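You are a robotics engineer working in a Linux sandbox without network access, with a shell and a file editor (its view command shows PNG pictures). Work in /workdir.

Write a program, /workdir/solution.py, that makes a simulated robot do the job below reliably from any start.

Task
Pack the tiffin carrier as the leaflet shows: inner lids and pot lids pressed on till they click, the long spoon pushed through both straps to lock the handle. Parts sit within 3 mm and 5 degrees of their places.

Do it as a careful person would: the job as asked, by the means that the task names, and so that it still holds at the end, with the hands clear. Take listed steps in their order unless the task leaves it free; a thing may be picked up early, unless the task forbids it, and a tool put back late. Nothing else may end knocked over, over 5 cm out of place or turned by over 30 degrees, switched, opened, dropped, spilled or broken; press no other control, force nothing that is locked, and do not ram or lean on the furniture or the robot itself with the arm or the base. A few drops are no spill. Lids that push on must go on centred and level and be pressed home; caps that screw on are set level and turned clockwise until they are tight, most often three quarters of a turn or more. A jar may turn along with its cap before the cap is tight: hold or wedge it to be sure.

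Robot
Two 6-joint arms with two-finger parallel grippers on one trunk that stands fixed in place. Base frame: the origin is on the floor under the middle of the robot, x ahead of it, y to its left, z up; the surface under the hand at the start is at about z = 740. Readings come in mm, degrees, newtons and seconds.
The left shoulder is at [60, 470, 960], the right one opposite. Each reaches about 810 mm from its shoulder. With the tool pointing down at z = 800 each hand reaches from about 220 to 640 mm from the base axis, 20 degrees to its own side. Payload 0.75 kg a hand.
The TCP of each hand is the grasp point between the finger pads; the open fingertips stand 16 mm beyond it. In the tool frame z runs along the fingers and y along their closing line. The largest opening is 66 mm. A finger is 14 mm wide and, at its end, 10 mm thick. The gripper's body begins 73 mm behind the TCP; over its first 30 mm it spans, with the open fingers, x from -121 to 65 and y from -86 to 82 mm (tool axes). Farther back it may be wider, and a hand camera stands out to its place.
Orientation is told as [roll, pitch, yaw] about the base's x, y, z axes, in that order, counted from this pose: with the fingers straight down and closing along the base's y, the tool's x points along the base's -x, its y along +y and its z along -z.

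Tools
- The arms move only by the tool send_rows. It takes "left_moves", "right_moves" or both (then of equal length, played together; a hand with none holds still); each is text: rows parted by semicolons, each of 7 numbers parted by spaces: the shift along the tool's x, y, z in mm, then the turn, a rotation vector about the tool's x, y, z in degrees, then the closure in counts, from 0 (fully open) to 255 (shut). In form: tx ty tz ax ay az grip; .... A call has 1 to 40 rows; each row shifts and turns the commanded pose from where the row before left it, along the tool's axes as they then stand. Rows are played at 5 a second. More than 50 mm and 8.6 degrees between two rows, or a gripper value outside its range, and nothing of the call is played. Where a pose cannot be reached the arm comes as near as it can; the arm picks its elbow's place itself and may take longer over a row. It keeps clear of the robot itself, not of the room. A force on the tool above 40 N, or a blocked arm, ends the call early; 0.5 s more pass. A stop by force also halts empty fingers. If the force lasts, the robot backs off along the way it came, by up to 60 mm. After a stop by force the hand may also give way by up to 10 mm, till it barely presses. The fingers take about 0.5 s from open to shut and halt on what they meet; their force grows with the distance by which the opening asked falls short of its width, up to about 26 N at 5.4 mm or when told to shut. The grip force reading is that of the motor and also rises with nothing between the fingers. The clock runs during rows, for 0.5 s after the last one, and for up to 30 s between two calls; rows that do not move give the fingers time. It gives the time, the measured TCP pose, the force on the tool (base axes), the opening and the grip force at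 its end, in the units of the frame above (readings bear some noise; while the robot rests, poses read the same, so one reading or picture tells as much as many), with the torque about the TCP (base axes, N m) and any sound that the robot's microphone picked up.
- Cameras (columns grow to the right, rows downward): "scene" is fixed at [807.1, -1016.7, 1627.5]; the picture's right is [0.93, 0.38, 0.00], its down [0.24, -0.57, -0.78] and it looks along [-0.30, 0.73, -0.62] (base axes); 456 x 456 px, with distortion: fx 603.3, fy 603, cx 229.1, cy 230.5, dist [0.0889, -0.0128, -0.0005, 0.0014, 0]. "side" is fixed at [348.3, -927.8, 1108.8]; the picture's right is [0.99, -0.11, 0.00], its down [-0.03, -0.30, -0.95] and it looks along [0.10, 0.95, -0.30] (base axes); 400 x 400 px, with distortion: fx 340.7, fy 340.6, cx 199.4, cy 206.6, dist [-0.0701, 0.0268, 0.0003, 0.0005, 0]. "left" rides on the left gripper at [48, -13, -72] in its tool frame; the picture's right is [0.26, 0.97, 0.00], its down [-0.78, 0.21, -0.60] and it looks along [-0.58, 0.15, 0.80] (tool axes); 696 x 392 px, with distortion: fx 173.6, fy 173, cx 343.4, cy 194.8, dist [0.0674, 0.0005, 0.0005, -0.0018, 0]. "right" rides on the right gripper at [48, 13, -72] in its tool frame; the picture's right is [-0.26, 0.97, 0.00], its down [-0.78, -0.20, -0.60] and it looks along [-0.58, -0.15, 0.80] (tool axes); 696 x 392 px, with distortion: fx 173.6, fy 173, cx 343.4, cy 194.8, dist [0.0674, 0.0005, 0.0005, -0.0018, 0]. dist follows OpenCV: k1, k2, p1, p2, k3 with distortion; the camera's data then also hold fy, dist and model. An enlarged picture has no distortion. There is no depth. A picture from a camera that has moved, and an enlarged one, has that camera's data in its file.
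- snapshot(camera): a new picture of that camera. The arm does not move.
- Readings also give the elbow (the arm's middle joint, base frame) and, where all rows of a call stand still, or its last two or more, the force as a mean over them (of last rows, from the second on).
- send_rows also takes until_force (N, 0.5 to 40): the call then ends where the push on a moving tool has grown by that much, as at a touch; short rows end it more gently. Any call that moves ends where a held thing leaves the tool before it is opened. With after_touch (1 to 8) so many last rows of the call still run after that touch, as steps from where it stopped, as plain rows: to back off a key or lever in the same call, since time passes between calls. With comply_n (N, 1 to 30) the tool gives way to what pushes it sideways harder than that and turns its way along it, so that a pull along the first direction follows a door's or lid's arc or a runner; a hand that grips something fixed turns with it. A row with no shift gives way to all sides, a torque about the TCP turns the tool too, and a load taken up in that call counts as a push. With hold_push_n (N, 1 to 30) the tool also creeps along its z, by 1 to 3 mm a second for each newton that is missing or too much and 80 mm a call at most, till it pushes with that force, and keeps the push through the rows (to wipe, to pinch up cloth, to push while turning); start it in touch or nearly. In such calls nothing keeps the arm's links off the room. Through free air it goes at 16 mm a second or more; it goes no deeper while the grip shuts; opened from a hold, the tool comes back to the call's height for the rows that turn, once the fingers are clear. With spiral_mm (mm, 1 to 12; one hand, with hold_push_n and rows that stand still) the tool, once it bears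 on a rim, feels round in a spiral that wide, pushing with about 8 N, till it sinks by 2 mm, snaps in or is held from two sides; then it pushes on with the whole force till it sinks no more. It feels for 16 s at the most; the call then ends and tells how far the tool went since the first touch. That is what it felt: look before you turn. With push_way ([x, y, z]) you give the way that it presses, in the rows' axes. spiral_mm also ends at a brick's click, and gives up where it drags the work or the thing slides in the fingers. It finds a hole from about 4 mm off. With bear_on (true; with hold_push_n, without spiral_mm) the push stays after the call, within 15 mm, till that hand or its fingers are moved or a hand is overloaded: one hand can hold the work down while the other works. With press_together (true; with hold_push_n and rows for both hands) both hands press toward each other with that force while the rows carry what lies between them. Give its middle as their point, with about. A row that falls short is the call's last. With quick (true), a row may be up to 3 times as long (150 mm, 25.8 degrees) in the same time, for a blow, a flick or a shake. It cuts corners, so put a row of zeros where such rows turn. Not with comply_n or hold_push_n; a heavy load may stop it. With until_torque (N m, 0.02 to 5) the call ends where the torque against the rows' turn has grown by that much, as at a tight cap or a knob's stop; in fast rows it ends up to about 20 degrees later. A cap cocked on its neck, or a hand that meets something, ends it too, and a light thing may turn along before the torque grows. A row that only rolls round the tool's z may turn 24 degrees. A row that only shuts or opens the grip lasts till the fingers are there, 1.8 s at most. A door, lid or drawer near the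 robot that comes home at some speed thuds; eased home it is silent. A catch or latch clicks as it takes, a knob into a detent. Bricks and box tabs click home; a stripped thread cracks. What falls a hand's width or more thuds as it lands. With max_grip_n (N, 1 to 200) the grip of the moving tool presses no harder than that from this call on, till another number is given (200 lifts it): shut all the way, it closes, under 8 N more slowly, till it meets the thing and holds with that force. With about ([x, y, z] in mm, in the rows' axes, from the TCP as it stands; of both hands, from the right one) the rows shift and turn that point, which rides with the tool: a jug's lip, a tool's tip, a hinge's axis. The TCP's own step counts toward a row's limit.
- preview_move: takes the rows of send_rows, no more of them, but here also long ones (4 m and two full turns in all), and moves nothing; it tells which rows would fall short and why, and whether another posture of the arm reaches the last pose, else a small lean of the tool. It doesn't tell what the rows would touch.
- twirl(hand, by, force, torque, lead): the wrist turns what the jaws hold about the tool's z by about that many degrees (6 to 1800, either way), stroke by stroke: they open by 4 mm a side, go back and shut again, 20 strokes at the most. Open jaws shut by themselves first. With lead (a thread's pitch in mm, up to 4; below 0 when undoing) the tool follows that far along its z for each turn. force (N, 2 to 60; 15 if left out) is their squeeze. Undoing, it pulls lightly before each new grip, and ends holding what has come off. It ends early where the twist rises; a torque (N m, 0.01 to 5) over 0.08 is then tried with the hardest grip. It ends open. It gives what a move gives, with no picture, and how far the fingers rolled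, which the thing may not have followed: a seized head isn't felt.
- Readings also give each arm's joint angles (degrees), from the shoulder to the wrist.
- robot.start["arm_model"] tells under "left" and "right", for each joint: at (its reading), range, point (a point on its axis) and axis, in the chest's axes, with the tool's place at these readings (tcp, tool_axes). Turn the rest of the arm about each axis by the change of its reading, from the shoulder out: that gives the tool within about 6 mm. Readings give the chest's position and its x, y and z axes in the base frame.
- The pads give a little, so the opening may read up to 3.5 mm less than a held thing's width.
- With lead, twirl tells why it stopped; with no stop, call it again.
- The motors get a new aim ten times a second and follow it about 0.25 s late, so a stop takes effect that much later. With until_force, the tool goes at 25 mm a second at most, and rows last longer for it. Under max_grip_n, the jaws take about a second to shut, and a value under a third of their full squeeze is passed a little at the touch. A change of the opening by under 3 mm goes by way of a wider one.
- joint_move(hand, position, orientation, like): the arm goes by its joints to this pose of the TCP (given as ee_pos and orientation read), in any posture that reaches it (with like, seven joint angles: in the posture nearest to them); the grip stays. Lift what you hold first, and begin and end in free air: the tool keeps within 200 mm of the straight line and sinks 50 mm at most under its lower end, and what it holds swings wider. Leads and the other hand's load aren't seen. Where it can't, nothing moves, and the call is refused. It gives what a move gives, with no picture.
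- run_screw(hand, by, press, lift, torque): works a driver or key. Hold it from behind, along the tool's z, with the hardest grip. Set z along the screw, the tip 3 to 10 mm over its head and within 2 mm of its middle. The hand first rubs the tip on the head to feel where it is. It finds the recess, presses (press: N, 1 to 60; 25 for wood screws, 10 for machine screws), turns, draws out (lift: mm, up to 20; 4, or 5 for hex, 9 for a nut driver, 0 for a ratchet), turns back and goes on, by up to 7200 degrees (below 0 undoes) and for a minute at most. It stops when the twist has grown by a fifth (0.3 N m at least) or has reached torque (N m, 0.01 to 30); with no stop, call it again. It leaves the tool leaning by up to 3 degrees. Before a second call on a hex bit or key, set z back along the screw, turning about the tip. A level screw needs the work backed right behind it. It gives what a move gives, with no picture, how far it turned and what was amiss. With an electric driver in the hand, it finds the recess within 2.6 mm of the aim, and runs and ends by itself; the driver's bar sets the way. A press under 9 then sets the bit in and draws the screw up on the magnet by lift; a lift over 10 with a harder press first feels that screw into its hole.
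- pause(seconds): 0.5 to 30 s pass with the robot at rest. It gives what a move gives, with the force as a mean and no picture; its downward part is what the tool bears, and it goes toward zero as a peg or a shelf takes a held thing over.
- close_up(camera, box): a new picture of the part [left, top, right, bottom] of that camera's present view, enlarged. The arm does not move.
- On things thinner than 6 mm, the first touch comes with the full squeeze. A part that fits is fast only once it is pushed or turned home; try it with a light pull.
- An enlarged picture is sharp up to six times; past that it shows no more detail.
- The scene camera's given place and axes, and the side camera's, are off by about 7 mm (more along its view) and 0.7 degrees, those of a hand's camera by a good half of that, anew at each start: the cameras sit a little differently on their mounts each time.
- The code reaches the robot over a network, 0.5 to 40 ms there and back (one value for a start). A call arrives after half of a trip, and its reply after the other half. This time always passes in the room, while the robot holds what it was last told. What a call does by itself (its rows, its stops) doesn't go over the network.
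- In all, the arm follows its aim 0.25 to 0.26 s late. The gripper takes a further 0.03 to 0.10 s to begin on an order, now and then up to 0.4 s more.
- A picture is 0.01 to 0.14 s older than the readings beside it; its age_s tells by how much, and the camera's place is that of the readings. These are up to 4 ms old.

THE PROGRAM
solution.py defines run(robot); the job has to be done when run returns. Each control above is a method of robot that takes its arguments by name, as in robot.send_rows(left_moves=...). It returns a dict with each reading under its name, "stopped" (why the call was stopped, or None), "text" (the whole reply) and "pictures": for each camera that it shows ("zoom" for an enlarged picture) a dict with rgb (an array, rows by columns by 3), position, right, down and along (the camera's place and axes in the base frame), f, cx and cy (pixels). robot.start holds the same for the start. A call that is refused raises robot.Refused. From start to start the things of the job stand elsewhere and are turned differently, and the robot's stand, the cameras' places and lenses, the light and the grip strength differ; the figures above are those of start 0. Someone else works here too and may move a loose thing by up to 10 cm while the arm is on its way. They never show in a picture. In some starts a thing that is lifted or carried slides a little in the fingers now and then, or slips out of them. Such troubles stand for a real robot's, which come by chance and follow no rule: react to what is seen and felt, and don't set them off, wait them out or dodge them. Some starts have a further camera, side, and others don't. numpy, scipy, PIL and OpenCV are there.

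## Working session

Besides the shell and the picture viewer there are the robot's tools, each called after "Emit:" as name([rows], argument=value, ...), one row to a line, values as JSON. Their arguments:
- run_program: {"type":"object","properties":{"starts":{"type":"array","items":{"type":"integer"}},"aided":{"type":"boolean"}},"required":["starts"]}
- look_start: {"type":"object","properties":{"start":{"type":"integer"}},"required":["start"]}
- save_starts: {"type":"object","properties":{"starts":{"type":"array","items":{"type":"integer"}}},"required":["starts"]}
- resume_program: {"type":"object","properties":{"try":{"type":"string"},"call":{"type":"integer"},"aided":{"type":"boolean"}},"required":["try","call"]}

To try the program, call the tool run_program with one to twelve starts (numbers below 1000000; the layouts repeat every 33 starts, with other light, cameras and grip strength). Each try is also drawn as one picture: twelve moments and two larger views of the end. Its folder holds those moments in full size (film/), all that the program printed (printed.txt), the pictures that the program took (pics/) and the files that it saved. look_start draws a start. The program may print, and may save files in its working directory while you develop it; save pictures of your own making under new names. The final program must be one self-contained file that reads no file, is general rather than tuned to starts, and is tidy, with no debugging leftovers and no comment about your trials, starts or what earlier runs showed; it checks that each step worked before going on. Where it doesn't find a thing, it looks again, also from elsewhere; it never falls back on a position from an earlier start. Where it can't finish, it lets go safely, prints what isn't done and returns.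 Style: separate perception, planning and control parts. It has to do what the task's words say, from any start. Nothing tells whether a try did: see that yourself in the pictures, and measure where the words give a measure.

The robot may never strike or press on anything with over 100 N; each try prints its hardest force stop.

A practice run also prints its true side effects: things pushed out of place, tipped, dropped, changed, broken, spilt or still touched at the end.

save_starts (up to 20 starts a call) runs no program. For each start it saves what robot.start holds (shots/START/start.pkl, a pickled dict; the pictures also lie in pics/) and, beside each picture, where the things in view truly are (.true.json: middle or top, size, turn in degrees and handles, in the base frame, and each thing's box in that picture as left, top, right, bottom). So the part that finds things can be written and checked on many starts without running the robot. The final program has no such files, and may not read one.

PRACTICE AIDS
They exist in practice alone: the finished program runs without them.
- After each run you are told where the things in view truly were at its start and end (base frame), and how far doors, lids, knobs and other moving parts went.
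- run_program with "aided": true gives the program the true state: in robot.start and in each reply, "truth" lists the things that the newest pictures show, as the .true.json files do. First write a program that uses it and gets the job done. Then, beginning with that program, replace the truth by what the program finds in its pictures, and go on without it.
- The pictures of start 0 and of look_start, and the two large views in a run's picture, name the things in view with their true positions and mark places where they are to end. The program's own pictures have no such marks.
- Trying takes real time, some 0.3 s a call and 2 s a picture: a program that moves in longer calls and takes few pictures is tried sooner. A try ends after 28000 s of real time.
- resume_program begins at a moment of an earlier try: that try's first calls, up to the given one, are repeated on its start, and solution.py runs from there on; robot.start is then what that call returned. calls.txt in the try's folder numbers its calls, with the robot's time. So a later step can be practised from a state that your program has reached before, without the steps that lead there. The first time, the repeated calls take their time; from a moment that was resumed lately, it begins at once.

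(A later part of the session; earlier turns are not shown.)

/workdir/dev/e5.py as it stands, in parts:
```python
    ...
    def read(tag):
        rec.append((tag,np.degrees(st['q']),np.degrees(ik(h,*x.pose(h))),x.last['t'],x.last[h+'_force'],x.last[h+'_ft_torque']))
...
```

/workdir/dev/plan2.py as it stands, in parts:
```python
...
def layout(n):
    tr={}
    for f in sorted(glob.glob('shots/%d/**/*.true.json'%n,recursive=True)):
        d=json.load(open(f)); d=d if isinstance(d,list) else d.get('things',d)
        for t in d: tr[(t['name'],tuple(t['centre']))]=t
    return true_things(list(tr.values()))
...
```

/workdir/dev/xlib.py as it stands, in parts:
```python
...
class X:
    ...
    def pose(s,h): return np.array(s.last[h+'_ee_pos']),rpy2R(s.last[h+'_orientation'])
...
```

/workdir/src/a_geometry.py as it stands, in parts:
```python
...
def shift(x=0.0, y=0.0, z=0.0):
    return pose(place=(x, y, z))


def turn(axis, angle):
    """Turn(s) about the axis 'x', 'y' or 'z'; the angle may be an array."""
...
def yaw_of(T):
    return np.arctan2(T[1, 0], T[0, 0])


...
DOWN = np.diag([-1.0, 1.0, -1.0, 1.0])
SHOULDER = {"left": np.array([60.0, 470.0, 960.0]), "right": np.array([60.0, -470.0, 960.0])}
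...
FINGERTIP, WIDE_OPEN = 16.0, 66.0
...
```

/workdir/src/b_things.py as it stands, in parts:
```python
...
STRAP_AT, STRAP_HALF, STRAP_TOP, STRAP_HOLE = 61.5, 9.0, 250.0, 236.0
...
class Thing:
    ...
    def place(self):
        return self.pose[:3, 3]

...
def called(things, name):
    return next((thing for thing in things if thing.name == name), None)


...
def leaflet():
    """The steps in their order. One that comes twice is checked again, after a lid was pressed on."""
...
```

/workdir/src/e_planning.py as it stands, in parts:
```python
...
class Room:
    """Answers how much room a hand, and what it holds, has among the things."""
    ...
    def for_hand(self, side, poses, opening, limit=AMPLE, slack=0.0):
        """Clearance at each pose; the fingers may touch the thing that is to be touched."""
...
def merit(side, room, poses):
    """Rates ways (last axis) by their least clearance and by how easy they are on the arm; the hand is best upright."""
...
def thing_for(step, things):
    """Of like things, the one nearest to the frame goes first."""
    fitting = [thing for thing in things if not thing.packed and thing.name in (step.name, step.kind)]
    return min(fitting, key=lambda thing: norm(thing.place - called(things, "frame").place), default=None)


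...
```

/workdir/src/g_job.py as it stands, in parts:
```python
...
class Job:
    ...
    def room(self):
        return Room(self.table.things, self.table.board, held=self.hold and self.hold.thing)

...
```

```bash
cd /workdir; cat dev/logger.py | head -90; grep -h -i "spoon" runs/037_start*/log.txt | cut -c1-220 | head -70; cat dev/ed.py; head -20 dev/pv.py; sed -n '/def fit_parts/,/def see_carrier/p' src/d_finding.py; sed -n '/def move_carrier/,/^$/p;/def carrier_parts/,/^$/p' src/d_finding.py
```

```text
# ---------------- development log ----------------
import pickle,time,traceback
np.set_printoptions(linewidth=220,suppress=True,precision=1)
LOG=open('log.txt','w'); EV=[]; G={'truth':{},'n':0,'pics':0}
def say(*a):
    print('[%d %.0f]'%(G['n'],G['job'].link.readings['t']),*a,file=LOG,flush=True)
def f1(v): return '('+' '.join('%.1f'%x for x in np.ravel(v))+')'
def tru(thing,near=None):
    c=[t for t in G.get('now') or [] if NAME.get(t['name'],t['name']) in (thing.name,thing.kind)]
    if not c: return None
    ref=thing.place if near is None else near
    t=min(c,key=lambda t:norm(np.array(t['centre'])-ref)); p=np.array(t['centre'],float)
    if thing.kind=='frame': p[2]=750
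    elif thing.kind!='spoon': p[2]-=thing.shape.height/2
    return p,t
def mid(thing,T=None):
    T=thing.pose if T is None else T
    if thing.kind=='frame': return T[:3,3]
    return T[:3,3] if thing.kind=='spoon' else apply(T,[0,0,thing.shape.height/2])-[0,0,thing.shape.height/2]
def wrapm(cls,name,before=None,after=None):
    old=getattr(cls,name)
    def new(self,*a,**k):
        if before: before(self,*a,**k)
        r=old(self,*a,**k)
        if after:
            try: after(self,r,*a,**k)
            except Exception: say('logger',traceback.format_exc()[-300:])
        return r
    setattr(cls,name,new)
class Spy:
    def __init__(s,robot): s.robot=robot; s.start=robot.start; s.Refused=robot.Refused
    def send_rows(s,**k): return s.robot.send_rows(**k)
    def close_up(s,camera,box):
        r=s.robot.close_up(camera=camera,box=box); G['n']+=1; G['pics']+=1; p=r['pictures']['zoom']; p['index']=G['pics']
        G['now']=(G.get('now') or [])*G.get('fresh',0)+(r.get('truth') or []); G['fresh']=1
        EV.append(('pic',G['n'],dict({k:v for k,v in p.items() if k!='rgb'},cam=camera,truth=r.get('truth'))))
        return r
def _play(self,r,side,rows):
    G['n']+=1; G['fresh']=0
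    if r or self.readings.get('heard'): say('   !!',r,self.readings.get('heard'))
wrapm(Link,'play',after=_play)
def _vinit(self,r,picture,*a,**k): self.index=picture['index']
wrapm(View,'read',after=_vinit)
NM={id(v):k for k,v in SHAPES.items()}
def _winit(w,r,picture,camera,views,doubt=1): w.idle=[vrec(v) for v in views[1:]]
wrapm(Watch,'__init__',after=_winit)
def vrec(v): return dict(index=v.index,camera=v.camera(),idle=v.idle) if isinstance(v,Watch) else dict(index=v.index,opening=v.opening,error=v.model.error.copy(),told=v.model.told_mount)
def state(t): return [(x.name,x.kind,x.pose.copy(),x.packed,x.closed) for x in t.things]
def tag(t): return '%s%d/%d'%('' if t.found else 'FAIL',t.seen,100*t.agreement)
_follow=follow
def follow(views,parts,start,spread,others,pivot,guesses=()):
    t=_follow(views,parts,start,spread,others,pivot,guesses); T=t.pose() if t.found else None
    EV.append(('follow',G['n'],dict(views=[vrec(v) for v in views],parts=[(NM[id(s)],p) for s,p in parts],start=start,spread=spread,pivot=pivot,out=T,others=[([(NM[id(s)],p) for s,p in o.parts],o.pose()) for o in others],step=G['job'].steps[0].name)))
    G.setdefault('fits',[]).append(tag(t)); return t
def _watch(j,r,view,thing): G['watches']=[vrec(w) for w in r]
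wrapm(Job,'watch',after=_watch)
def _sight0(j,views,thing,all_round=False): G.pop('watches',None); G['pend']=dict(views=[vrec(v) for v in views],before=state(j.table),board=j.table.board,thing=j.table.things.index(thing),step=j.step.name)
def _sight(j,r,views,thing,all_round=False):
    if 'watches' in G and len(views)==2: G['pend']['views']+=G['watches']
    else: G.pop('pend')
wrapm(Job,'sight_carrier',before=_sight0,after=_sight)
def _see(t,r,views,thing,spread,pivot=None,watches=(),guesses=()):
    e=G.pop('pend',None)
    if e: e.update(spread=spread,pivot=pivot,after=state(t)); EV.append(('round',G['n'],e)); G['fits'].append('='+tag(r)); G['seen']=thing.pose.copy()
wrapm(Table,'see',after=_see)
_gone=gone_along
def gone_along(*a):
    r=_gone(*a); say('     carrier went',r); return r
wrapm(Table,'lines_up',after=lambda t,r,w,*a: G.setdefault('fits',[]).append('W%s%.0f'%('' if r else 'FAIL',norm(apply(twist(w.model.error),apply(inv(w.camera()),t.frame.place))-apply(inv(w.camera()),t.frame.place)))))
wrapm(Table,'take_stock',before=lambda t,views,step: EV.append(('stock',G['n'],dict(views=[vrec(v) for v in views],before=state(t),board=t.board,step=step.name))))
def _route(r,out):
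    if out is None: EV.append(('noway',G['n'],dict(things=state(G['job'].table),board=r.room.board,side=r.side,ends=r.poses(r.ends),opening=r.opening,load=r.load and (NM[id(r.load[0])],r.load[1]),held=G['job'].hold and G['job'].table.things.index(G['job'].hold.thing)))); say('   no way',f1(r.end_rooms))
    elif r.load: say('     route',len(out),'high',int((np.array([(T@r.load[1])[2,3] for T in out])>820).sum()))
wrapm(Router,'route',after=_route)
def fits(): return ' '.join(G.pop('fits',[])[-7:])
def _survey(j,r):
    say('survey missing',r,'board',f1(j.table.board[:2,3]),*[h[0]+f1(deg(a.model.error[:6]))+f1(a.model.error[9:12]) for h,a in j.arms.items()])
    say('   ',' '.join('%s%s%s'%(t.name,f1(t.place),'^%d'%deg(lean_of(t.pose)) if lean_of(t.pose)>.04 else '') for t in j.table.things))
wrapm(Job,'survey',after=_survey)
def _pick0(j,thing,plan): say('== pick',thing.name,plan.side,'rating %.0f'%plan.rating,'tilt %.0f'%deg(lean_of(plan.pick@DOWN)),'heading %.0f>%.0f'%(deg(yaw_of(plan.pick@DOWN)),deg(yaw_of(plan.place@DOWN))),'again'*thing.packed); G['was']=thing.pose.copy()
def _hinit(h,r,arm,thing,grasp):
    s=replace(thing.shape,samples=360).symmetries()@grasp.pose; e=min((untwist(inv(T)@inv(h.inside)) for T in s),key=lambda e:norm(e[3:]))
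    say('   grasp: seen-survey',f1(thing.place-G['was'][:3,3]),'tool err',f1(e[:3]),'width',arm.width,fits()); G['in0']=h.inside
wrapm(Job,'approach',before=_pick0); wrapm(Hold,'__init__',after=_hinit)
def inhand(h):
    d=untwist(inv(G['in0'])@h.inside); G['in0']=h.inside; t=tru(h.thing,h.pose[:3,3])
    return 'hand'+f1(d[:3])+f1(deg(d[3:]))+' lean %.1f'%deg(lean_of(h.pose))+('/%s'%t[1].get('tilt') if t else '')
wrapm(Job,'lift',after=lambda j,r: say('   lifted',*((inhand(j.hold),'w',j.hold.arm.width) if r else ('SET BACK',)),fits()))
[37 66]     rasam tier(641.1 369.0 753.1) dal tier(590.4 163.2 752.7) rice tier(550.4 -143.9 752.6) empty tier(402.1 -143.5 751.2) carrier lid(573.3 15.6 753.0) inner lid(435.7 389.6 753.2) inner lid(404.6 177.0 751.8) f
[162 361]     frame(417.7 16.6 752.3) carrier lid(572.4 15.3 754.2) inner lid(435.5 389.6 752.7) inner lid(404.6 176.5 751.6) pot lid(426.1 -258.8 751.5) pot lid(376.1 -414.0 750.6)^31 cashew pot(527.8 -408.1 750.7) spic
[284 657]     frame(418.6 16.6 752.2) carrier lid(573.4 15.5 754.0) inner lid(404.6 176.3 751.4) inner lid(435.7 389.8 752.4) pot lid(426.0 -258.9 750.7) pot lid(376.4 -414.2 750.4)^30 cashew pot(528.2 -408.7 752.5)^2 sp
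[330 746] == pick spoon right rating 28 tilt 31 heading 84>90 
[37 66]     rasam tier(555.4 269.3 752.0) dal tier(609.8 66.4 752.3) rice tier(549.2 -246.2 752.0) empty tier(400.2 -245.8 751.7) carrier lid(571.5 -86.8 752.3) inner lid(349.3 268.6 752.7) inner lid(404.4 104.8 752.4) f
[162 364]     frame(416.4 -85.1 751.9) carrier lid(571.3 -86.2 752.4) inner lid(348.9 268.5 752.3) inner lid(403.7 105.1 753.0) pot lid(464.4 -506.9 750.0) pot lid(428.4 -350.0 751.4) cashew pot(608.9 -512.7 751.9)^4 spi
[162 364] == pick spoon right rating 32 tilt 4 heading 89>89 
[37 66]     rasam tier(636.4 384.9 751.6)^10 dal tier(608.5 218.8 752.1) rice tier(582.7 -99.8 751.8) empty tier(397.4 -90.6 751.4) carrier lid(568.6 68.0 752.1) inner lid(383.6 273.4 753.0) inner lid(331.7 445.7 752.3) 
[94 186]     frame(413.7 69.4 751.2) rasam tier(636.2 384.9 751.6)^10 dal tier(608.3 219.3 752.1) rice tier(583.2 -99.8 751.1) empty tier(397.7 -90.6 750.5) carrier lid(525.5 57.5 753.3) inner lid(383.5 273.7 752.2) inne
[173 344]     frame(413.4 69.1 751.3) rasam tier(636.6 385.0 750.8)^10 dal tier(608.8 218.9 751.7) rice tier(582.9 -100.1 751.0) empty tier(397.2 -90.9 751.0) carrier lid(477.8 191.9 752.1) inner lid(383.5 273.4 752.3) i
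[173 344] == pick spoon right rating 17 tilt 16 heading 88>91 
[37 65]     rasam tier(532.4 320.4 751.0) dal tier(636.0 151.0 750.8)^9 rice tier(560.4 -193.1 751.7) empty tier(400.9 -186.1 751.5) carrier lid(568.1 -22.8 751.6) inner lid(318.6 289.3 752.3) inner lid(430.9 124.6 752.4
[162 360]     frame(412.9 -25.7 751.1) carrier lid(568.2 -22.7 751.7) inner lid(318.4 289.2 751.6) inner lid(430.7 124.7 752.4) pot lid(495.5 -404.9 751.9) pot lid(428.1 -300.8 752.2) cashew pot(588.6 -432.6 751.4) spice
[284 648]     frame(412.8 -25.5 751.2) carrier lid(568.1 -22.7 751.4) inner lid(318.6 289.1 751.4) inner lid(430.9 124.6 752.1) pot lid(495.5 -405.0 751.6) pot lid(428.0 -300.9 752.1) cashew pot(588.4 -432.6 751.3) spice
[284 648] == pick spoon right rating 23 tilt 43 heading 78>96 
[299 695]    MISHAP there is no free spot for the spoon 
[299 695]    MISHAP there is no free spot for the spoon 
[299 695]    MISHAP there is no free spot for the spoon 
[37 66]     rasam tier(632.5 363.0 751.7) dal tier(646.8 156.3 750.2)^8 rice tier(547.6 -139.3 751.6) empty tier(398.1 -139.9 751.4) carrier lid(568.6 20.6 752.0) inner lid(442.7 341.7 752.5) inner lid(398.1 180.6 752.4)
[162 363] survey missing ['tier', 'spoon'] board (458.4 20.4) l(-0.1 -0.1 -0.2 0.6 1.0 5.2)(-2.2 -1.3 1.0) r(-0.2 -0.1 0.1 0.7 0.7 -1.4)(0.1 -2.5 2.0)
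[284 660] survey missing ['tier', 'spoon'] board (458.4 20.4) l(-0.1 -0.1 -0.2 0.6 1.0 5.2)(-2.2 -1.3 1.0) r(-0.2 -0.1 0.1 0.7 0.7 -1.4)(0.1 -2.5 2.0)
[330 751]    MISHAP the spoon was not found 122/88
[37 66]     rasam tier(652.6 295.4 749.1)^8 dal tier(633.6 116.3 751.5) rice tier(549.3 -194.3 751.7) empty tier(399.8 -194.0 751.9) carrier lid(571.2 -34.6 751.8) inner lid(425.9 284.8 752.4) inner lid(401.7 126.8 752.7
[162 356]     frame(415.9 -33.7 751.2) carrier lid(571.2 -34.6 751.7) inner lid(425.9 284.6 752.5) inner lid(401.7 126.7 752.5) pot lid(424.1 -309.1 751.9) pot lid(455.1 -473.0 748.3)^22 cashew pot(360.2 -449.0 751.3) sp
[284 639]     frame(415.8 -33.8 751.3) carrier lid(571.3 -34.9 751.5) inner lid(425.9 284.6 752.1) inner lid(401.7 126.6 752.5) pot lid(424.1 -309.2 751.5) pot lid(455.2 -473.2 747.7)^21 cashew pot(360.0 -449.4 751.1) sp
[307 698] == pick spoon right rating 9 tilt 48 heading 90>90 
[417 944]     frame(415.9 -33.7 751.6) carrier lid(571.2 -34.9 751.8) inner lid(425.9 284.5 752.0) inner lid(401.9 126.5 752.0) pot lid(424.2 -309.3 751.7) pot lid(455.2 -473.3 747.8)^22 cashew pot(360.1 -449.5 751.2) sp
[417 944] == pick spoon right rating 20 tilt 34 heading 90>90 
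[529 1212]     frame(415.9 -33.7 751.3) carrier lid(571.4 -34.8 751.5) inner lid(425.8 284.7 752.0) inner lid(401.6 126.7 752.2) pot lid(424.2 -309.2 751.6) pot lid(455.1 -473.4 747.7)^21 cashew pot(360.0 -449.3 751.2) s
[529 1212] == pick spoon right rating 32 tilt 1 heading 90>90 
[37 64]     rasam tier(607.4 372.0 751.2) dal tier(616.3 178.5 752.0) rice tier(556.9 -141.7 752.1) empty tier(407.8 -141.4 751.8) carrier lid(578.2 18.4 752.3) inner lid(427.3 193.2 753.0) inner lid(376.6 345.5 753.0) f
[89 174]     frame(423.3 18.7 751.9) rasam tier(602.7 359.7 750.9) dal tier(616.1 178.8 752.1) rice tier(557.4 -141.5 751.4) empty tier(407.8 -141.3 751.8) carrier lid(578.2 18.6 752.3) inner lid(376.7 345.4 752.6) inner
[213 469] survey missing ['tier', 'spoon'] board (468.5 18.7) l(-0.9 -0.1 0.3 2.8 -3.1 -0.3)(2.1 6.7 1.1) r(0.9 0.5 -0.4 -3.4 -1.8 -2.3)(-2.9 -3.4 -0.0)
[335 765] survey missing ['spoon'] board (468.5 18.7) l(-0.9 -0.1 0.3 2.8 -3.1 -0.3)(2.1 6.7 1.1) r(0.9 0.5 -0.4 -3.4 -1.8 -2.3)(-2.9 -3.4 -0.0)
[335 765]    MISHAP the spoon was not found 
[37 66]     rasam tier(547.6 412.4 752.0) dal tier(586.1 245.6 751.7) rice tier(562.1 -158.0 750.9) empty tier(402.1 -90.6 752.6) carrier lid(572.7 69.6 751.9) inner lid(351.9 404.5 754.0) inner lid(428.3 255.8 753.5) fr
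[94 186]     frame(417.6 69.7 753.0) rasam tier(547.6 412.7 751.5) dal tier(586.2 245.7 751.2) rice tier(562.7 -158.4 750.6) empty tier(402.2 -90.6 752.5) carrier lid(536.5 79.8 751.5) inner lid(352.1 404.6 753.7) inner 
[173 343]     frame(417.4 69.7 752.5) rasam tier(547.6 412.4 751.4) dal tier(586.0 245.2 751.1) rice tier(562.6 -158.4 750.5) empty tier(402.3 -90.6 752.3) carrier lid(560.6 101.7 751.6) inner lid(352.1 404.4 753.6) inne
[207 430]     frame(417.5 69.6 752.4) rasam tier(547.9 412.4 751.1) dal tier(586.2 245.4 751.1) rice tier(562.4 -158.4 750.9) empty tier(402.4 -90.6 752.6) carrier lid(560.5 101.6 751.7) inner lid(352.0 404.3 753.6) inne
[241 517]     frame(417.5 69.6 752.3) rasam tier(547.7 412.4 751.3) dal tier(586.4 245.5 750.7) rice tier(562.4 -158.5 750.8) empty tier(402.5 -90.6 752.4) carrier lid(560.6 101.6 751.6) inner lid(352.1 404.6 753.2) inne
[275 602]     frame(417.4 69.7 752.7) rasam tier(547.7 412.4 751.4) dal tier(586.4 245.1 750.7) rice tier(562.6 -158.6 750.6) empty tier(402.4 -90.6 752.4) carrier lid(560.6 101.7 751.7) inner lid(352.3 404.5 753.3) inne
def sub(f,a,b,n=1):
    f={'a':'a_geometry','b':'b_things','c':'c_perception','d':'d_finding','e':'e_planning','f':'f_control','g':'g_job'}.get(f,f)
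    f='/workdir/src/%s.py'%f if '/' not in f else '/workdir/'+f
    s=open(f).read(); assert a in s,(f,a); open(f,'w').write(s.replace(a,b,n))
def between(f,a,b,new):
    """replace from the start of a up to (not including) b"""
    f={'a':'a_geometry','b':'b_things','c':'c_perception','d':'d_finding','e':'e_planning','f':'f_control','g':'g_job'}.get(f,f)
    f='/workdir/src/%s.py'%f if '/' not in f else '/workdir/'+f
    s=open(f).read(); i=s.index(a); j=s.index(b,i+1) if b else len(s); open(f,'w').write(s[:i]+new+s[j:])
import sys,time; sys.path.insert(0,'/workdir/dev')
from data import *
from scipy.optimize import least_squares
exec(''.join(open('/workdir/'+f).read() for f in ['src/a_geometry.py','src/b_things.py','src/c_perception.py','src/d_finding.py','src/e_planning.py','src/f_control.py','src/g_job.py','dev/truthworld.py']))
np.set_printoptions(precision=1,suppress=True,linewidth=200)
def toolpose(r,h): return pose(Rotation.from_euler('xyz',r[h+'_orientation'],degrees=True).as_matrix()@DOWN[:3,:3],r[h+'_ee_pos'])
def survey(run):
    log,pics=load(run); st=log[0][2]
    def told(h):
        m0=inv(toolpose(st,h))@camera_pose(st['pictures'][h])
        return m0@twist(np.median([untwist(inv(m0)@inv(toolpose(p['read'],h))@camera_pose(p)) for p in pics if p['cam']==h],0))
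    models={h:ArmModel(h,told(h)) for h in('left','right')}
    V={h:[View(p,models[h],p['read'][h+'_grip_width']) for p in pics if p['cam']==h and 'dist' not in p][:11] for h in models}
    truth={(t['name'],tuple(t['centre'])):t for p in pics+[st] for t in p['truth'] or []}
    return models,V,list(truth.values())
def draw(view,matches=(),k=1,hulls=False):
    im=(255*cv2.cvtColor(view.lab,cv2.COLOR_Lab2BGR).clip(0,1)**.8).astype(np.uint8); im=cv2.resize(im,None,fx=k,fy=k,interpolation=cv2.INTER_CUBIC)
    for m in matches:
        if m.view is view:
            ok=((np.abs(m.offsets)<2)&(m.strengths>.25)).any(1)
    def fit_parts(self, views, apart, along=(), search=True):
        """Fits the frame and the stray of each packed thing from it, `along` with other targets and cameras' models.

        The tiers centre one another, so their strays are drawn towards none.
        """
        def stray(thing):
            T = inv(self.frame.pose) @ thing.pose
            return shift(*-0.25 * (thing.kind == "tier") * T[:2, 3]) @ T

        frame = Target([(self.frame.shape, np.eye(4))], self.frame.pose, [1.5, 1.5, 1, 0.2, 0.2, 3], self.carrier_top())
        parts = {thing: single(thing.shape, stray(thing), thing.shape.leeway(1, 0, thing.kind == "handle", 1), frame)
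                 for thing in self.carrier(self.frame, apart)}
        unknowns = [frame, *parts.values(), *along]
        targets = [unknown for unknown in unknowns if isinstance(unknown, Target)]
        fit(views, targets, self.blockers(self.frame, *parts, *[apart] * bool(along)), unknowns, (2.5, 1.5), search)
        for thing, target in {self.frame: frame, **parts}.items():
            thing.pose = target.pose()

    def lines_up(self, watch, apart):
        """Fits a far camera to the carrier, and the carrier's parts to its picture; tells whether the carrier showed in its place."""
        carrier = Target(self.carrier_parts(apart), self.frame.pose, np.zeros(6))
        expected = apply(carrier.in_camera(watch), self.carrier_top())
        fit([watch], [carrier], self.around_carrier(apart), [watch.model], (3, 1.5))
        off = norm(np.cross(apply(carrier.in_camera(watch), self.carrier_top()), unit(expected)))
        if carrier.seen > 150 and carrier.agreement > 0.5 and off < 11:
            self.fit_parts([watch], apart)
            return True
        return False

    def gone(self, view, near, reach):
        """The loose things near a place that are well in a view but do not show."""
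        gone = []
        for thing in self.things:
            if not thing.packed and norm((thing.place - near)[:2]) < reach + thing.shape.radius:
                target = single(thing.shape, thing.pose, [2.5, 2.5, 1.5, 1, 1, 1])
                fit([view], [target], self.blockers(thing))
                if target.seen > 0.6 * len(silhouette(thing.shape.edges, target.in_camera(view))) and target.agreement < 0.35:
                    gone.append(thing)
        return gone
    def move_carrier(self, T):
        change = T @ inv(self.frame.pose)
        for thing in self.things:
            if thing.packed:
                thing.pose = change @ thing.pose

    def carrier_parts(self, *apart):
        return [(thing.shape, inv(self.frame.pose) @ thing.pose) for thing in self.carrier(*apart)]
```

```bash
cd /workdir; cat > dev/sv.py <<'EOF'
import sys
sys.argv=['x','[]']
exec(open('/workdir/dev/plan2.py').read())
def packed(n):
    things,B=layout(n); fr=called(things,'frame'); fr.packed=True
    if fr.pose[:3,0]@(SHOULDER['right']-fr.place)<0: fr.pose=fr.pose@turn('z',np.pi)
    for st in {s.name:s for s in leaflet()}.values():
        th=thing_for(st,things)
        if not th: things.append(Thing(st.name,st.kind,fr.pose@st.seat,True)); continue
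        th.pose=fr.pose@st.seat; th.packed=True; th.name=st.name
    return things,B,fr
if __name__=='__main__':
  seen=set()
  for n in range(33):
    things,B,fr=packed(n); key=(round(fr.place[0]/10),round(fr.place[1]/10),round(deg(yaw_of(fr.pose))/20))
    if key in seen: continue
    seen.add(key); room=Room(things,B,held=None)
    for side in ['right']+['left']*(n==23):
        aimed = DOWN @ turn("y", rad(12)) @ shift(-17, -13 if side == "right" else 13, -75)
        angles = rad(list(itertools.product((45, 30, 15, 0,-15, -30, -45), range(0, 360, 30))))
        poses = fr.pose @ shift(80, 0, STRAP_HOLE) @ turn("x", angles[:, 0]) @ turn("z", angles[:, 1]) @ aimed
        r = merit(side, room.for_hand(side, poses, WIDE_OPEN)[:, None], poses[:, None]).reshape(7,12)
        print(n,side,fr.place[:2].round(),round(deg(yaw_of(fr.pose))),' '.join('%d:%.0f@%d'%(a,x.max(),30*x.argmax()) for a,x in zip((45,30,15,0,-15,-30,-45),r)))
EOF
python3 dev/sv.py
```

```text
0 right [415.  20.] -90 45:16@90 30:15@240 15:15@30 0:13@0 -15:-99@0 -30:-99@0 -45:-99@0
1 right [465. 120.] -90 45:14@300 30:12@300 15:-99@0 0:-99@0 -15:-99@0 -30:-99@0 -45:-99@0
2 right [460. -27.] -90 45:16@90 30:15@60 15:15@30 0:13@0 -15:-99@0 -30:-99@0 -45:-99@0
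5 right [465.  70.] -90 45:15@270 30:14@270 15:12@0 0:-99@0 -15:-99@0 -30:-99@0 -45:-99@0
7 right [465.  20.] -90 45:16@90 30:15@270 15:14@0 0:10@300 -15:-99@0 -30:-99@0 -45:-99@0
8 right [415. -80.] -90 45:16@90 30:16@90 15:16@90 0:15@30 -15:14@0 -30:10@330 -45:-99@0
11 right [415.  70.] -90 45:15@270 30:15@270 15:14@0 0:-99@0 -15:-99@0 -30:-99@0 -45:-99@0
14 right [411. -26.] -89 45:16@90 30:16@90 15:16@60 0:14@30 -15:12@0 -30:-99@0 -45:-99@0
18 right [415. -30.] -90 45:16@90 30:16@90 15:16@60 0:14@30 -15:12@0 -30:-99@0 -45:-99@0
22 right [422.  78.] -98 45:15@270 30:14@300 15:13@0 0:10@0 -15:-99@0 -30:-99@0 -45:-99@0
23 right [426.  -2.] 178 45:-99@0 30:-99@0 15:-99@0 0:13@90 -15:15@120 -30:15@150 -45:16@270
23 left [426.  -2.] 178 45:16@90 30:15@210 15:15@240 0:13@270 -15:-99@0 -30:-99@0 -45:-99@0
```

```bash
cd /workdir; for d in runs/036_start* runs/032_start* ; do echo "## $d"; sed -n '/== pick spoon/,$p' $d/log.txt | grep -v "carrier went\|route" | grep -i "pick\|sits\|releas\|let go\|MISHAP" | cut -c1-230; done | head -150; sed -n '90,140p' dev/logger.py
```

```text
## runs/036_start201
[407 585] == pick spoon right rating 26 tilt 29 heading 90>93 
[499 658] == pick spoon right rating 32 tilt 16 heading 90>91 again
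## runs/036_start203
[427 685] == pick spoon right rating 27 tilt 29 heading 88>92 
## runs/036_start205
[429 670] == pick spoon right rating 28 tilt 30 heading 91>93 
[522 749] == pick spoon right rating 31 tilt 23 heading 89>89 again
## runs/036_start208
[382 549] == pick spoon right rating 26 tilt 30 heading 89>93 
[474 617] == pick spoon right rating 32 tilt 15 heading 89>90 again
[502 650] == pick spoon right rating 31 tilt 22 heading 90>90 again
[529 682] == pick spoon right rating 31 tilt 8 heading 91>90 again
## runs/036_start210
[350 538] == pick spoon right rating 27 tilt 30 heading 89>93 
[443 606] == pick spoon right rating 32 tilt 15 heading 89>90 again
## runs/036_start213
[375 490] == pick spoon right rating 27 tilt 30 heading 89>94 
[468 558] == pick spoon right rating 31 tilt 16 heading 89>91 again
## runs/036_start216
[314 420] == pick spoon right rating 22 tilt 40 heading 85>97 
[449 525] == pick spoon right rating 32 tilt 9 heading 94>93 again
[479 559] == pick spoon right rating 32 tilt 14 heading 91>92 again
## runs/036_start220
## runs/036_start221
[336 428] == pick spoon right rating 22 tilt 40 heading 86>5 
[430 510] == pick spoon left rating 31 tilt 22 heading -2>-1 again
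[457 544] == pick spoon left rating 30 tilt 30 heading 0>-1 again
[489 586] == pick spoon right rating 30 tilt 30 heading -0>-0 again
[519 627] == pick spoon left rating 30 tilt 16 heading -3>-2 again
## runs/036_start224
[397 558] == pick spoon right rating 27 tilt 30 heading 89>95 
[491 629] == pick spoon right rating 32 tilt 15 heading 90>91 again
## runs/036_start225
[329 440] == pick spoon right rating 23 tilt 40 heading 85>95 
[421 505] == pick spoon right rating 31 tilt 30 heading 90>90 again
[448 539] == pick spoon right rating 30 tilt 22 heading 89>91 again
## runs/036_start229
## runs/032_start*
wrapm(Job,'lift',after=lambda j,r: say('   lifted',*((inhand(j.hold),'w',j.hold.arm.width) if r else ('SET BACK',)),fits()))
def _align(j,r,place,all_round=False,play=1):
    step=j.step; h=j.hold; fr=j.table.frame; rel=mid(h.thing,h.pose)-j.seat[:3,3]; ref=j.vessel if j.vessel and not j.vessel.closed else fr; a,b=tru(h.thing,h.pose[:3,3]),tru(ref); s=''
    if a and b:
        true=a[0]-np.r_[b[0][:2],750+step.seat[2,3]]-(0 if ref is not fr else upright(fr.pose)[:3,:3]@(inv(fr.pose)@j.seat)[:3,3]*[1,1,0]); s='ERR'+f1(rel-true)
    say('   align'+'*'*all_round,f1(rel),s,inhand(h),'fr',f1(fr.place),'%.1f %.1f'%(deg(lean_of(fr.pose)),deg(yaw_of(fr.pose))),fits())
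wrapm(Job,'align',after=_align)
def _bear(a,r,goal,force=0): say('     bear %.0f'%force,f1(a.pose[:3,3]-goal[:3,3]),'F',f1(a.link.readings[a.side+'_force']))
wrapm(Arm,'bear',after=_bear)
def _glide(a,r,goal,way,d): say('     glide',f1(a.pose[:3,3]-goal[:3,3]-way*d[-1]))
wrapm(Arm,'glide',after=_glide)
def _send0(a,commands): G['cmd']=(a,commands[-1],commands[0])
def _send(a,r,commands):
    d=separation(forward(a.side,a.command),forward(a.side,a.joints))[0]
    if d>G.get('lagmax',18): G['lagmax']=d; say('     lag %.0f'%d,f1(deg(a.joints)),f1(deg(a.command-a.joints)))
wrapm(Arm,'send',before=_send0,after=_send); wrapm(Arm,'fall_short',before=lambda a: say('   !! SHORT',a.link.readings['text'].split('out of reach')[1][:200]))
def _inspect(j,r,t,arm):
    a,b=tru(t),tru(j.table.frame); fr=j.table.frame.pose; s=''; step=j.step; off=inv(fr@step.seat)@G['seen'] 
    if a and b: s='TRUE'+f1(upright(fr)[:3,:3].T@(a[0]-b[0])-step.seat[:3,3])+' tilt %s frame %s %s'%(a[1].get('tilt'),f1(b[0][:2]),b[1]['yaw'])
    say('   inspect',r,'stack',' '.join('%.0f,%.0f'%tuple(upright(fr)[:2,:2].T@(tru(x)[0]-b[0])[:2]) for x in j.table.things if x.packed and x.kind=='tier' and b and tru(x)),'|',f1(off[:3,3]),'%.1f'%deg(lean_of(off)),s,fits())
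wrapm(Job,'sits',after=_inspect)
wrapm(Job,'put_down',before=lambda j,spot,plan: say('   put down at',f1(spot[:3,3])))
def _minit(m,r,text):
    say('   MISHAP',text,fits(),*(('q',f1(deg(G['cmd'][0].joints)),'first',f1(deg(G['cmd'][2])),'last',f1(deg(G['cmd'][1])),'F',f1(G['job'].link.readings[G['cmd'][0].side+'_force'])) if 'stopped' in text else ())); G['mis']=G.get('mis',0)+1
    G['texts']=G.get('texts',[])[-2:]+[text]
    if G['mis']>12 or G['texts']==[text]*3 and 'on purpose' not in text: raise Abort()
Mishap.__init__=lambda self,text:(Exception.__init__(self,text),_minit(self,None,text))[0]
wrapm(Job,'__init__',after=lambda j,r,robot: G.update(job=j))
class Abort(BaseException): pass
def traced(name):
    old=getattr(Job,name)
    def new(self,*a):
        try: return old(self,*a)
        except Mishap: raise
        except Exception:
            say('   BUG',traceback.format_exc()[-900:]); G['mis']=G.get('mis',0)+2
            if G['mis']>7: raise Abort()
            raise
    setattr(Job,name,new)
for _n in('attempt','survey','let_go'): traced(_n)
_run=run
def run(robot):
    try: _run(Spy(robot))
    except Abort: print('aborted')
    except Exception: print(traceback.format_exc()[-700:])
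    finally: pickle.dump(EV,open('events.pkl','wb')); say('end cpu %.0f'%time.process_time())sed: can't read runs/032_start*/log.txt: No such file or directory
```

```bash
cd /workdir; for d in runs/036_start*; do echo "## $d"; sed -n '/== pick spoon/,$p' $d/log.txt | grep "pick\|inspect\|glide" | awk '/glide/{g=$0;next}{if($0~/inspect/&&g){print g;g=""};print}' | sed 's/stack[^|]*|//' | cut -c1-150; done
```

```text
## runs/036_start201
[407 585] == pick spoon right rating 26 tilt 29 heading 90>93 
[486 647]      glide (-0.1 1.3 -0.3)
[494 655]    inspect False  (-2.8 3.1 -1.7) 9.6 TRUE(-4.0 0.8 -3.0) tilt 11 frame (415.0 21.0) -90.0 W3 W4 745/75 388/64 =375/69
[499 658]    inspect False  (-3.3 2.9 -1.6) 9.7 TRUE(-4.0 1.0 -3.0) tilt 11 frame (415.0 21.0) -90.0 W4 W2 652/80 404/67 =382/72
[499 658] == pick spoon right rating 32 tilt 16 heading 90>91 again
[513 679]      glide (1.0 0.6 0.2)
[521 687]    inspect True  (0.7 1.4 -1.2) 4.9 TRUE(-0.0 -0.3 -3.0) tilt 11 frame (415.0 21.0) -90.0 W4 W4 717/75 385/69 =415/76
## runs/036_start203
[427 685] == pick spoon right rating 27 tilt 29 heading 88>92 
[507 745]      glide (0.1 0.0 0.2)
[515 754]    inspect True  (-0.2 0.8 0.2) 0.3 TRUE(-1.0 0.1 -3.0) tilt 11 frame (465.0 70.0) -90.0 W3 W4 824/80 FAIL392/55 =FAIL444/58
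## runs/036_start205
[429 670] == pick spoon right rating 28 tilt 30 heading 91>93 
[509 738]      glide (-0.5 1.7 -0.5)
[517 746]    inspect False  (-5.0 -0.2 0.2) 11.9 TRUE(-6.9 -2.7 -2.0) tilt 79 frame (464.0 20.0) -92.0 W3 W8 628/78 414/61 =425/64
[522 749]    inspect False  (-6.3 -0.1 -0.3) 7.1 TRUE(-6.9 -2.7 -2.0) tilt 79 frame (464.0 20.0) -92.0 W4 W10 607/81 400/60 =420/64
[522 749] == pick spoon right rating 31 tilt 23 heading 89>89 again
[536 770]      glide (0.4 1.0 0.9)
[544 778]    inspect True  (-0.7 -1.3 -0.4) 0.2 TRUE(-3.0 -2.8 -3.0) tilt 34 frame (464.0 20.0) -92.0 W2 W5 635/77 FAIL418/55 =FAIL419/58
## runs/036_start208
[382 549] == pick spoon right rating 26 tilt 30 heading 89>93 
[461 606]      glide (0.2 1.1 -0.4)
[469 614]    inspect False  (1.8 2.9 -0.6) 10.8 TRUE(2.0 -0.1 -3.0) tilt 11 frame (465.0 -29.0) -90.0 W2 W4 724/79 435/71 =434/72
[474 617]    inspect False  (2.5 3.0 -0.4) 10.0 TRUE(2.0 -0.2 -3.0) tilt 11 frame (465.0 -29.0) -90.0 W2 W2 656/76 421/68 =436/75
[474 617] == pick spoon right rating 32 tilt 15 heading 89>90 again
[489 639]      glide (-0.2 0.2 0.5)
[497 647]    inspect False  (-2.0 0.2 -0.1) 10.7 TRUE(-2.0 -0.9 -3.0) tilt 11 frame (465.0 -29.0) -90.0 W2 W3 678/83 450/68 =449/76
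[502 650]    inspect False  (-1.3 1.0 -0.9) 3.9 TRUE(-2.0 -1.2 -3.0) tilt 11 frame (465.0 -29.0) -90.0 W1 W2 714/78 423/64 =411/68
[502 650] == pick spoon right rating 31 tilt 22 heading 90>90 again
[516 671]      glide (0.4 0.4 0.0)
[524 679]    inspect False  (-1.9 -2.3 2.6) 11.0 TRUE(-2.0 -1.0 -3.0) tilt 11 frame (465.0 -29.0) -90.0 W2 W3 724/77 452/65 =466/64
[529 682]    inspect False  (-2.0 -0.1 -2.0) 11.4 TRUE(-2.0 -1.0 -3.0) tilt 11 frame (465.0 -29.0) -90.0 W2 W2 725/81 355/72 =370/76
[529 682] == pick spoon right rating 31 tilt 8 heading 91>90 again
[544 703]      glide (-1.0 0.5 -0.7)
[552 711]    inspect True  (-0.0 -0.7 0.6) 0.4 TRUE(-2.0 -1.5 -2.0) tilt 71 frame (465.0 -30.0) -89.0 W3 W5 730/80 447/63 =FAIL443/59
## runs/036_start210
[350 538] == pick spoon right rating 27 tilt 30 heading 89>93 
[430 594]      glide (-0.3 1.6 -0.9)
[438 602]    inspect False  (-1.7 0.8 -0.9) 9.4 TRUE(-3.0 -1.1 -3.0) tilt 11 frame (465.0 -30.0) -90.0 W4 W4 575/68 FAIL356/58 =307/62
[443 606]    inspect False  (-2.1 -0.5 0.4) 11.0 TRUE(-3.0 -0.9 -3.0) tilt 11 frame (465.0 -30.0) -90.0 W2 W1 569/77 390/67 =393/67
[443 606] == pick spoon right rating 32 tilt 15 heading 89>90 again
[456 626]      glide (-1.1 2.5 0.4)
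[464 634]    inspect True  (-0.8 0.4 -0.0) 0.1 TRUE(-4.0 -1.0 -3.0) tilt 11 frame (465.0 -30.0) -90.0 W4 W2 592/69 FAIL404/57 =FAIL404/58
## runs/036_start213
[375 490] == pick spoon right rating 27 tilt 30 heading 89>94 
[455 547]      glide (0.9 0.1 0.4)
[463 555]    inspect False  (-1.9 3.4 -0.2) 5.0 TRUE(-3.0 0.7 -3.0) tilt 6 frame (465.0 -30.0) -90.0 W1 W3 632/82 387/72 =386/74
[468 558]    inspect False  (-2.7 3.4 -0.1) 5.6 TRUE(-3.0 0.9 -3.0) tilt 6 frame (465.0 -30.0) -90.0 W2 W3 588/82 383/76 =382/76
[468 558] == pick spoon right rating 31 tilt 16 heading 89>91 again
[484 581]      glide (1.0 -0.7 0.5)
[492 589]    inspect True  (-0.8 0.3 0.8) 9.9 TRUE(-2.0 -0.2 -3.0) tilt 11 frame (465.0 -30.0) -90.0 W2 W2 626/81 409/72 =413/72
## runs/036_start216
[314 420] == pick spoon right rating 22 tilt 40 heading 85>97 
[436 513]      glide (0.2 1.5 0.0)
[444 522]    inspect False  (3.0 0.1 0.7) 9.6 TRUE(2.1 0.8 -3.0) tilt 11 frame (417.0 -29.0) -88.0 W3 WFAIL17 687/69 296/76 =295/77
[449 525]    inspect False  (5.4 3.0 -1.1) 9.7 TRUE(2.0 1.3 -3.0) tilt 11 frame (417.0 -29.0) -88.0 W2 WFAIL4 641/82 310/72 =310/74
[449 525] == pick spoon right rating 32 tilt 9 heading 94>93 again
[466 547]      glide (0.9 -0.1 0.3)
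[474 556]    inspect False  (-4.1 0.9 -0.0) 11.8 TRUE(-6.0 -1.5 -3.0) tilt 11 frame (418.0 -29.0) -87.0 W3 WFAIL22 646/80 325/70 =326/72
[479 559]    inspect False  (-5.1 0.8 -0.9) 1.4 TRUE(-6.1 -2.0 -3.0) tilt 11 frame (418.0 -29.0) -87.0 W5 WFAIL42 635/68 305/67 =281/70
[479 559] == pick spoon right rating 32 tilt 14 heading 91>92 again
[494 578]      glide (0.9 1.3 0.2)
[502 586]    inspect True  (-0.8 -0.6 0.1) 9.1 TRUE(-2.0 -1.3 -3.0) tilt 11 frame (418.0 -29.0) -87.0 W4 WFAIL18 652/66 273/74 =288/74
## runs/036_start220
## runs/036_start221
[336 428] == pick spoon right rating 22 tilt 40 heading 86>5 
[415 490]      glide (1.5 -0.3 0.8)
[423 500]    inspect False  (-4.0 1.4 -2.2) 11.8 TRUE(-4.0 0.4 -3.0) tilt 11 frame (426.0 -2.0) 178.0 W2 W21 678/79 419/73 =372/74
[430 510]    inspect False  (-4.4 0.6 -2.6) 11.4 TRUE(-4.0 0.3 -3.0) tilt 11 frame (426.0 -2.0) 178.0 W3 W1 627/80 377/77 =374/78
[430 510] == pick spoon left rating 31 tilt 22 heading -2>-1 again
[444 531]      glide (1.9 -0.9 0.4)
[452 540]    inspect False  (-1.7 0.5 -2.6) 11.4 TRUE(-2.0 0.3 -3.0) tilt 11 frame (426.0 -2.0) 178.0 W4 W3 616/79 388/77 =384/79
[457 544]    inspect False  (-2.0 0.3 -2.6) 11.4 TRUE(-2.0 0.3 -3.0) tilt 11 frame (426.0 -2.0) 178.0 W6 W6 680/76 387/78 =378/80
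[457 544] == pick spoon left rating 30 tilt 30 heading 0>-1 again
[474 566]      glide (-0.3 0.7 0.5)
[482 574]    inspect False  (-2.0 -1.6 -2.7) 12.0 TRUE(-1.0 -2.1 -3.0) tilt 12 frame (426.0 -3.0) 179.0 W4 W2 654/72 379/71 =379/76
[489 586]    inspect False  (-1.6 -1.0 -2.2) 12.6 TRUE(-1.0 -1.7 -3.0) tilt 12 frame (426.0 -3.0) 179.0 W3 W6 599/78 383/75 =360/76
[489 586] == pick spoon right rating 30 tilt 30 heading -0>-0 again
[504 607]      glide (1.3 0.4 0.3)
[512 616]    inspect False  (-2.7 0.5 -2.3) 11.9 TRUE(-3.0 -0.5 -3.0) tilt 11 frame (425.0 -2.0) 178.0 W5 W8 666/77 434/75 =392/75
[519 627]    inspect False  (-3.1 -0.2 -2.6) 11.3 TRUE(-3.0 -0.5 -3.0) tilt 11 frame (425.0 -2.0) 178.0 W3 W1 625/79 372/77 =363/79
[519 627] == pick spoon left rating 30 tilt 16 heading -3>-2 again
[533 648]      glide (2.2 -0.6 0.3)
[541 656]    inspect True  (-1.4 1.3 -2.7) 11.5 TRUE(-2.0 0.5 -3.0) tilt 11 frame (425.0 -2.0) 178.0 W4 W3 627/75 379/74 =362/75
## runs/036_start224
[397 558] == pick spoon right rating 27 tilt 30 heading 89>95 
[478 618]      glide (0.2 -0.2 -1.0)
[486 626]    inspect False  (-3.9 1.1 0.3) 0.4 TRUE(-5.0 0.7 -3.0) tilt 1 frame (415.0 20.0) -90.0 W1 W1 698/75 365/64 =357/68
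[491 629]    inspect False  (-3.7 1.2 0.0) 0.5 TRUE(-5.0 0.8 -3.0) tilt 1 frame (415.0 20.0) -90.0 W3 W1 657/72 364/69 =362/66
[491 629] == pick spoon right rating 32 tilt 15 heading 90>91 again
[506 650]      glide (0.7 0.1 -0.2)
[514 658]    inspect True  (-1.1 -0.4 1.3) 10.2 TRUE(-3.0 -0.3 -3.0) tilt 11 frame (415.0 20.0) -90.0 W4 W3 683/71 382/64 =375/65
## runs/036_start225
[329 440] == pick spoon right rating 23 tilt 40 heading 85>95 
[408 492]      glide (1.2 0.1 0.8)
[416 502]    inspect False  (3.8 2.9 0.7) 3.8 TRUE(4.0 0.7 -3.0) tilt 5 frame (415.0 71.0) -91.0 W2 W2 862/83 425/67 =428/67
[421 505]    inspect False  (4.0 2.8 0.6) 4.4 TRUE(4.0 0.8 -3.0) tilt 5 frame (415.0 71.0) -91.0 W3 W3 828/84 431/65 =428/68
[421 505] == pick spoon right rating 31 tilt 30 heading 90>90 again
[435 526]      glide (-0.0 0.9 0.7)
[443 535]    inspect False  (-2.1 1.1 -0.8) 10.5 TRUE(-2.0 -2.3 -3.0) tilt 11 frame (415.0 71.0) -91.0 W3 W4 876/87 421/75 =418/73
[448 539]    inspect False  (-2.0 0.2 0.3) 10.6 TRUE(-2.0 -2.1 -3.0) tilt 11 frame (415.0 71.0) -91.0 W3 W4 842/86 437/72 =437/75
[448 539] == pick spoon right rating 30 tilt 22 heading 89>91 again
[463 562]      glide (0.7 0.4 0.4)
[471 571]    inspect True  (-0.8 -2.6 -0.9) 10.1 TRUE(-1.0 -1.3 -3.0) tilt 11 frame (415.0 71.0) -91.0 W3 W3 865/87 446/68 =446/69
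## runs/036_start229
```

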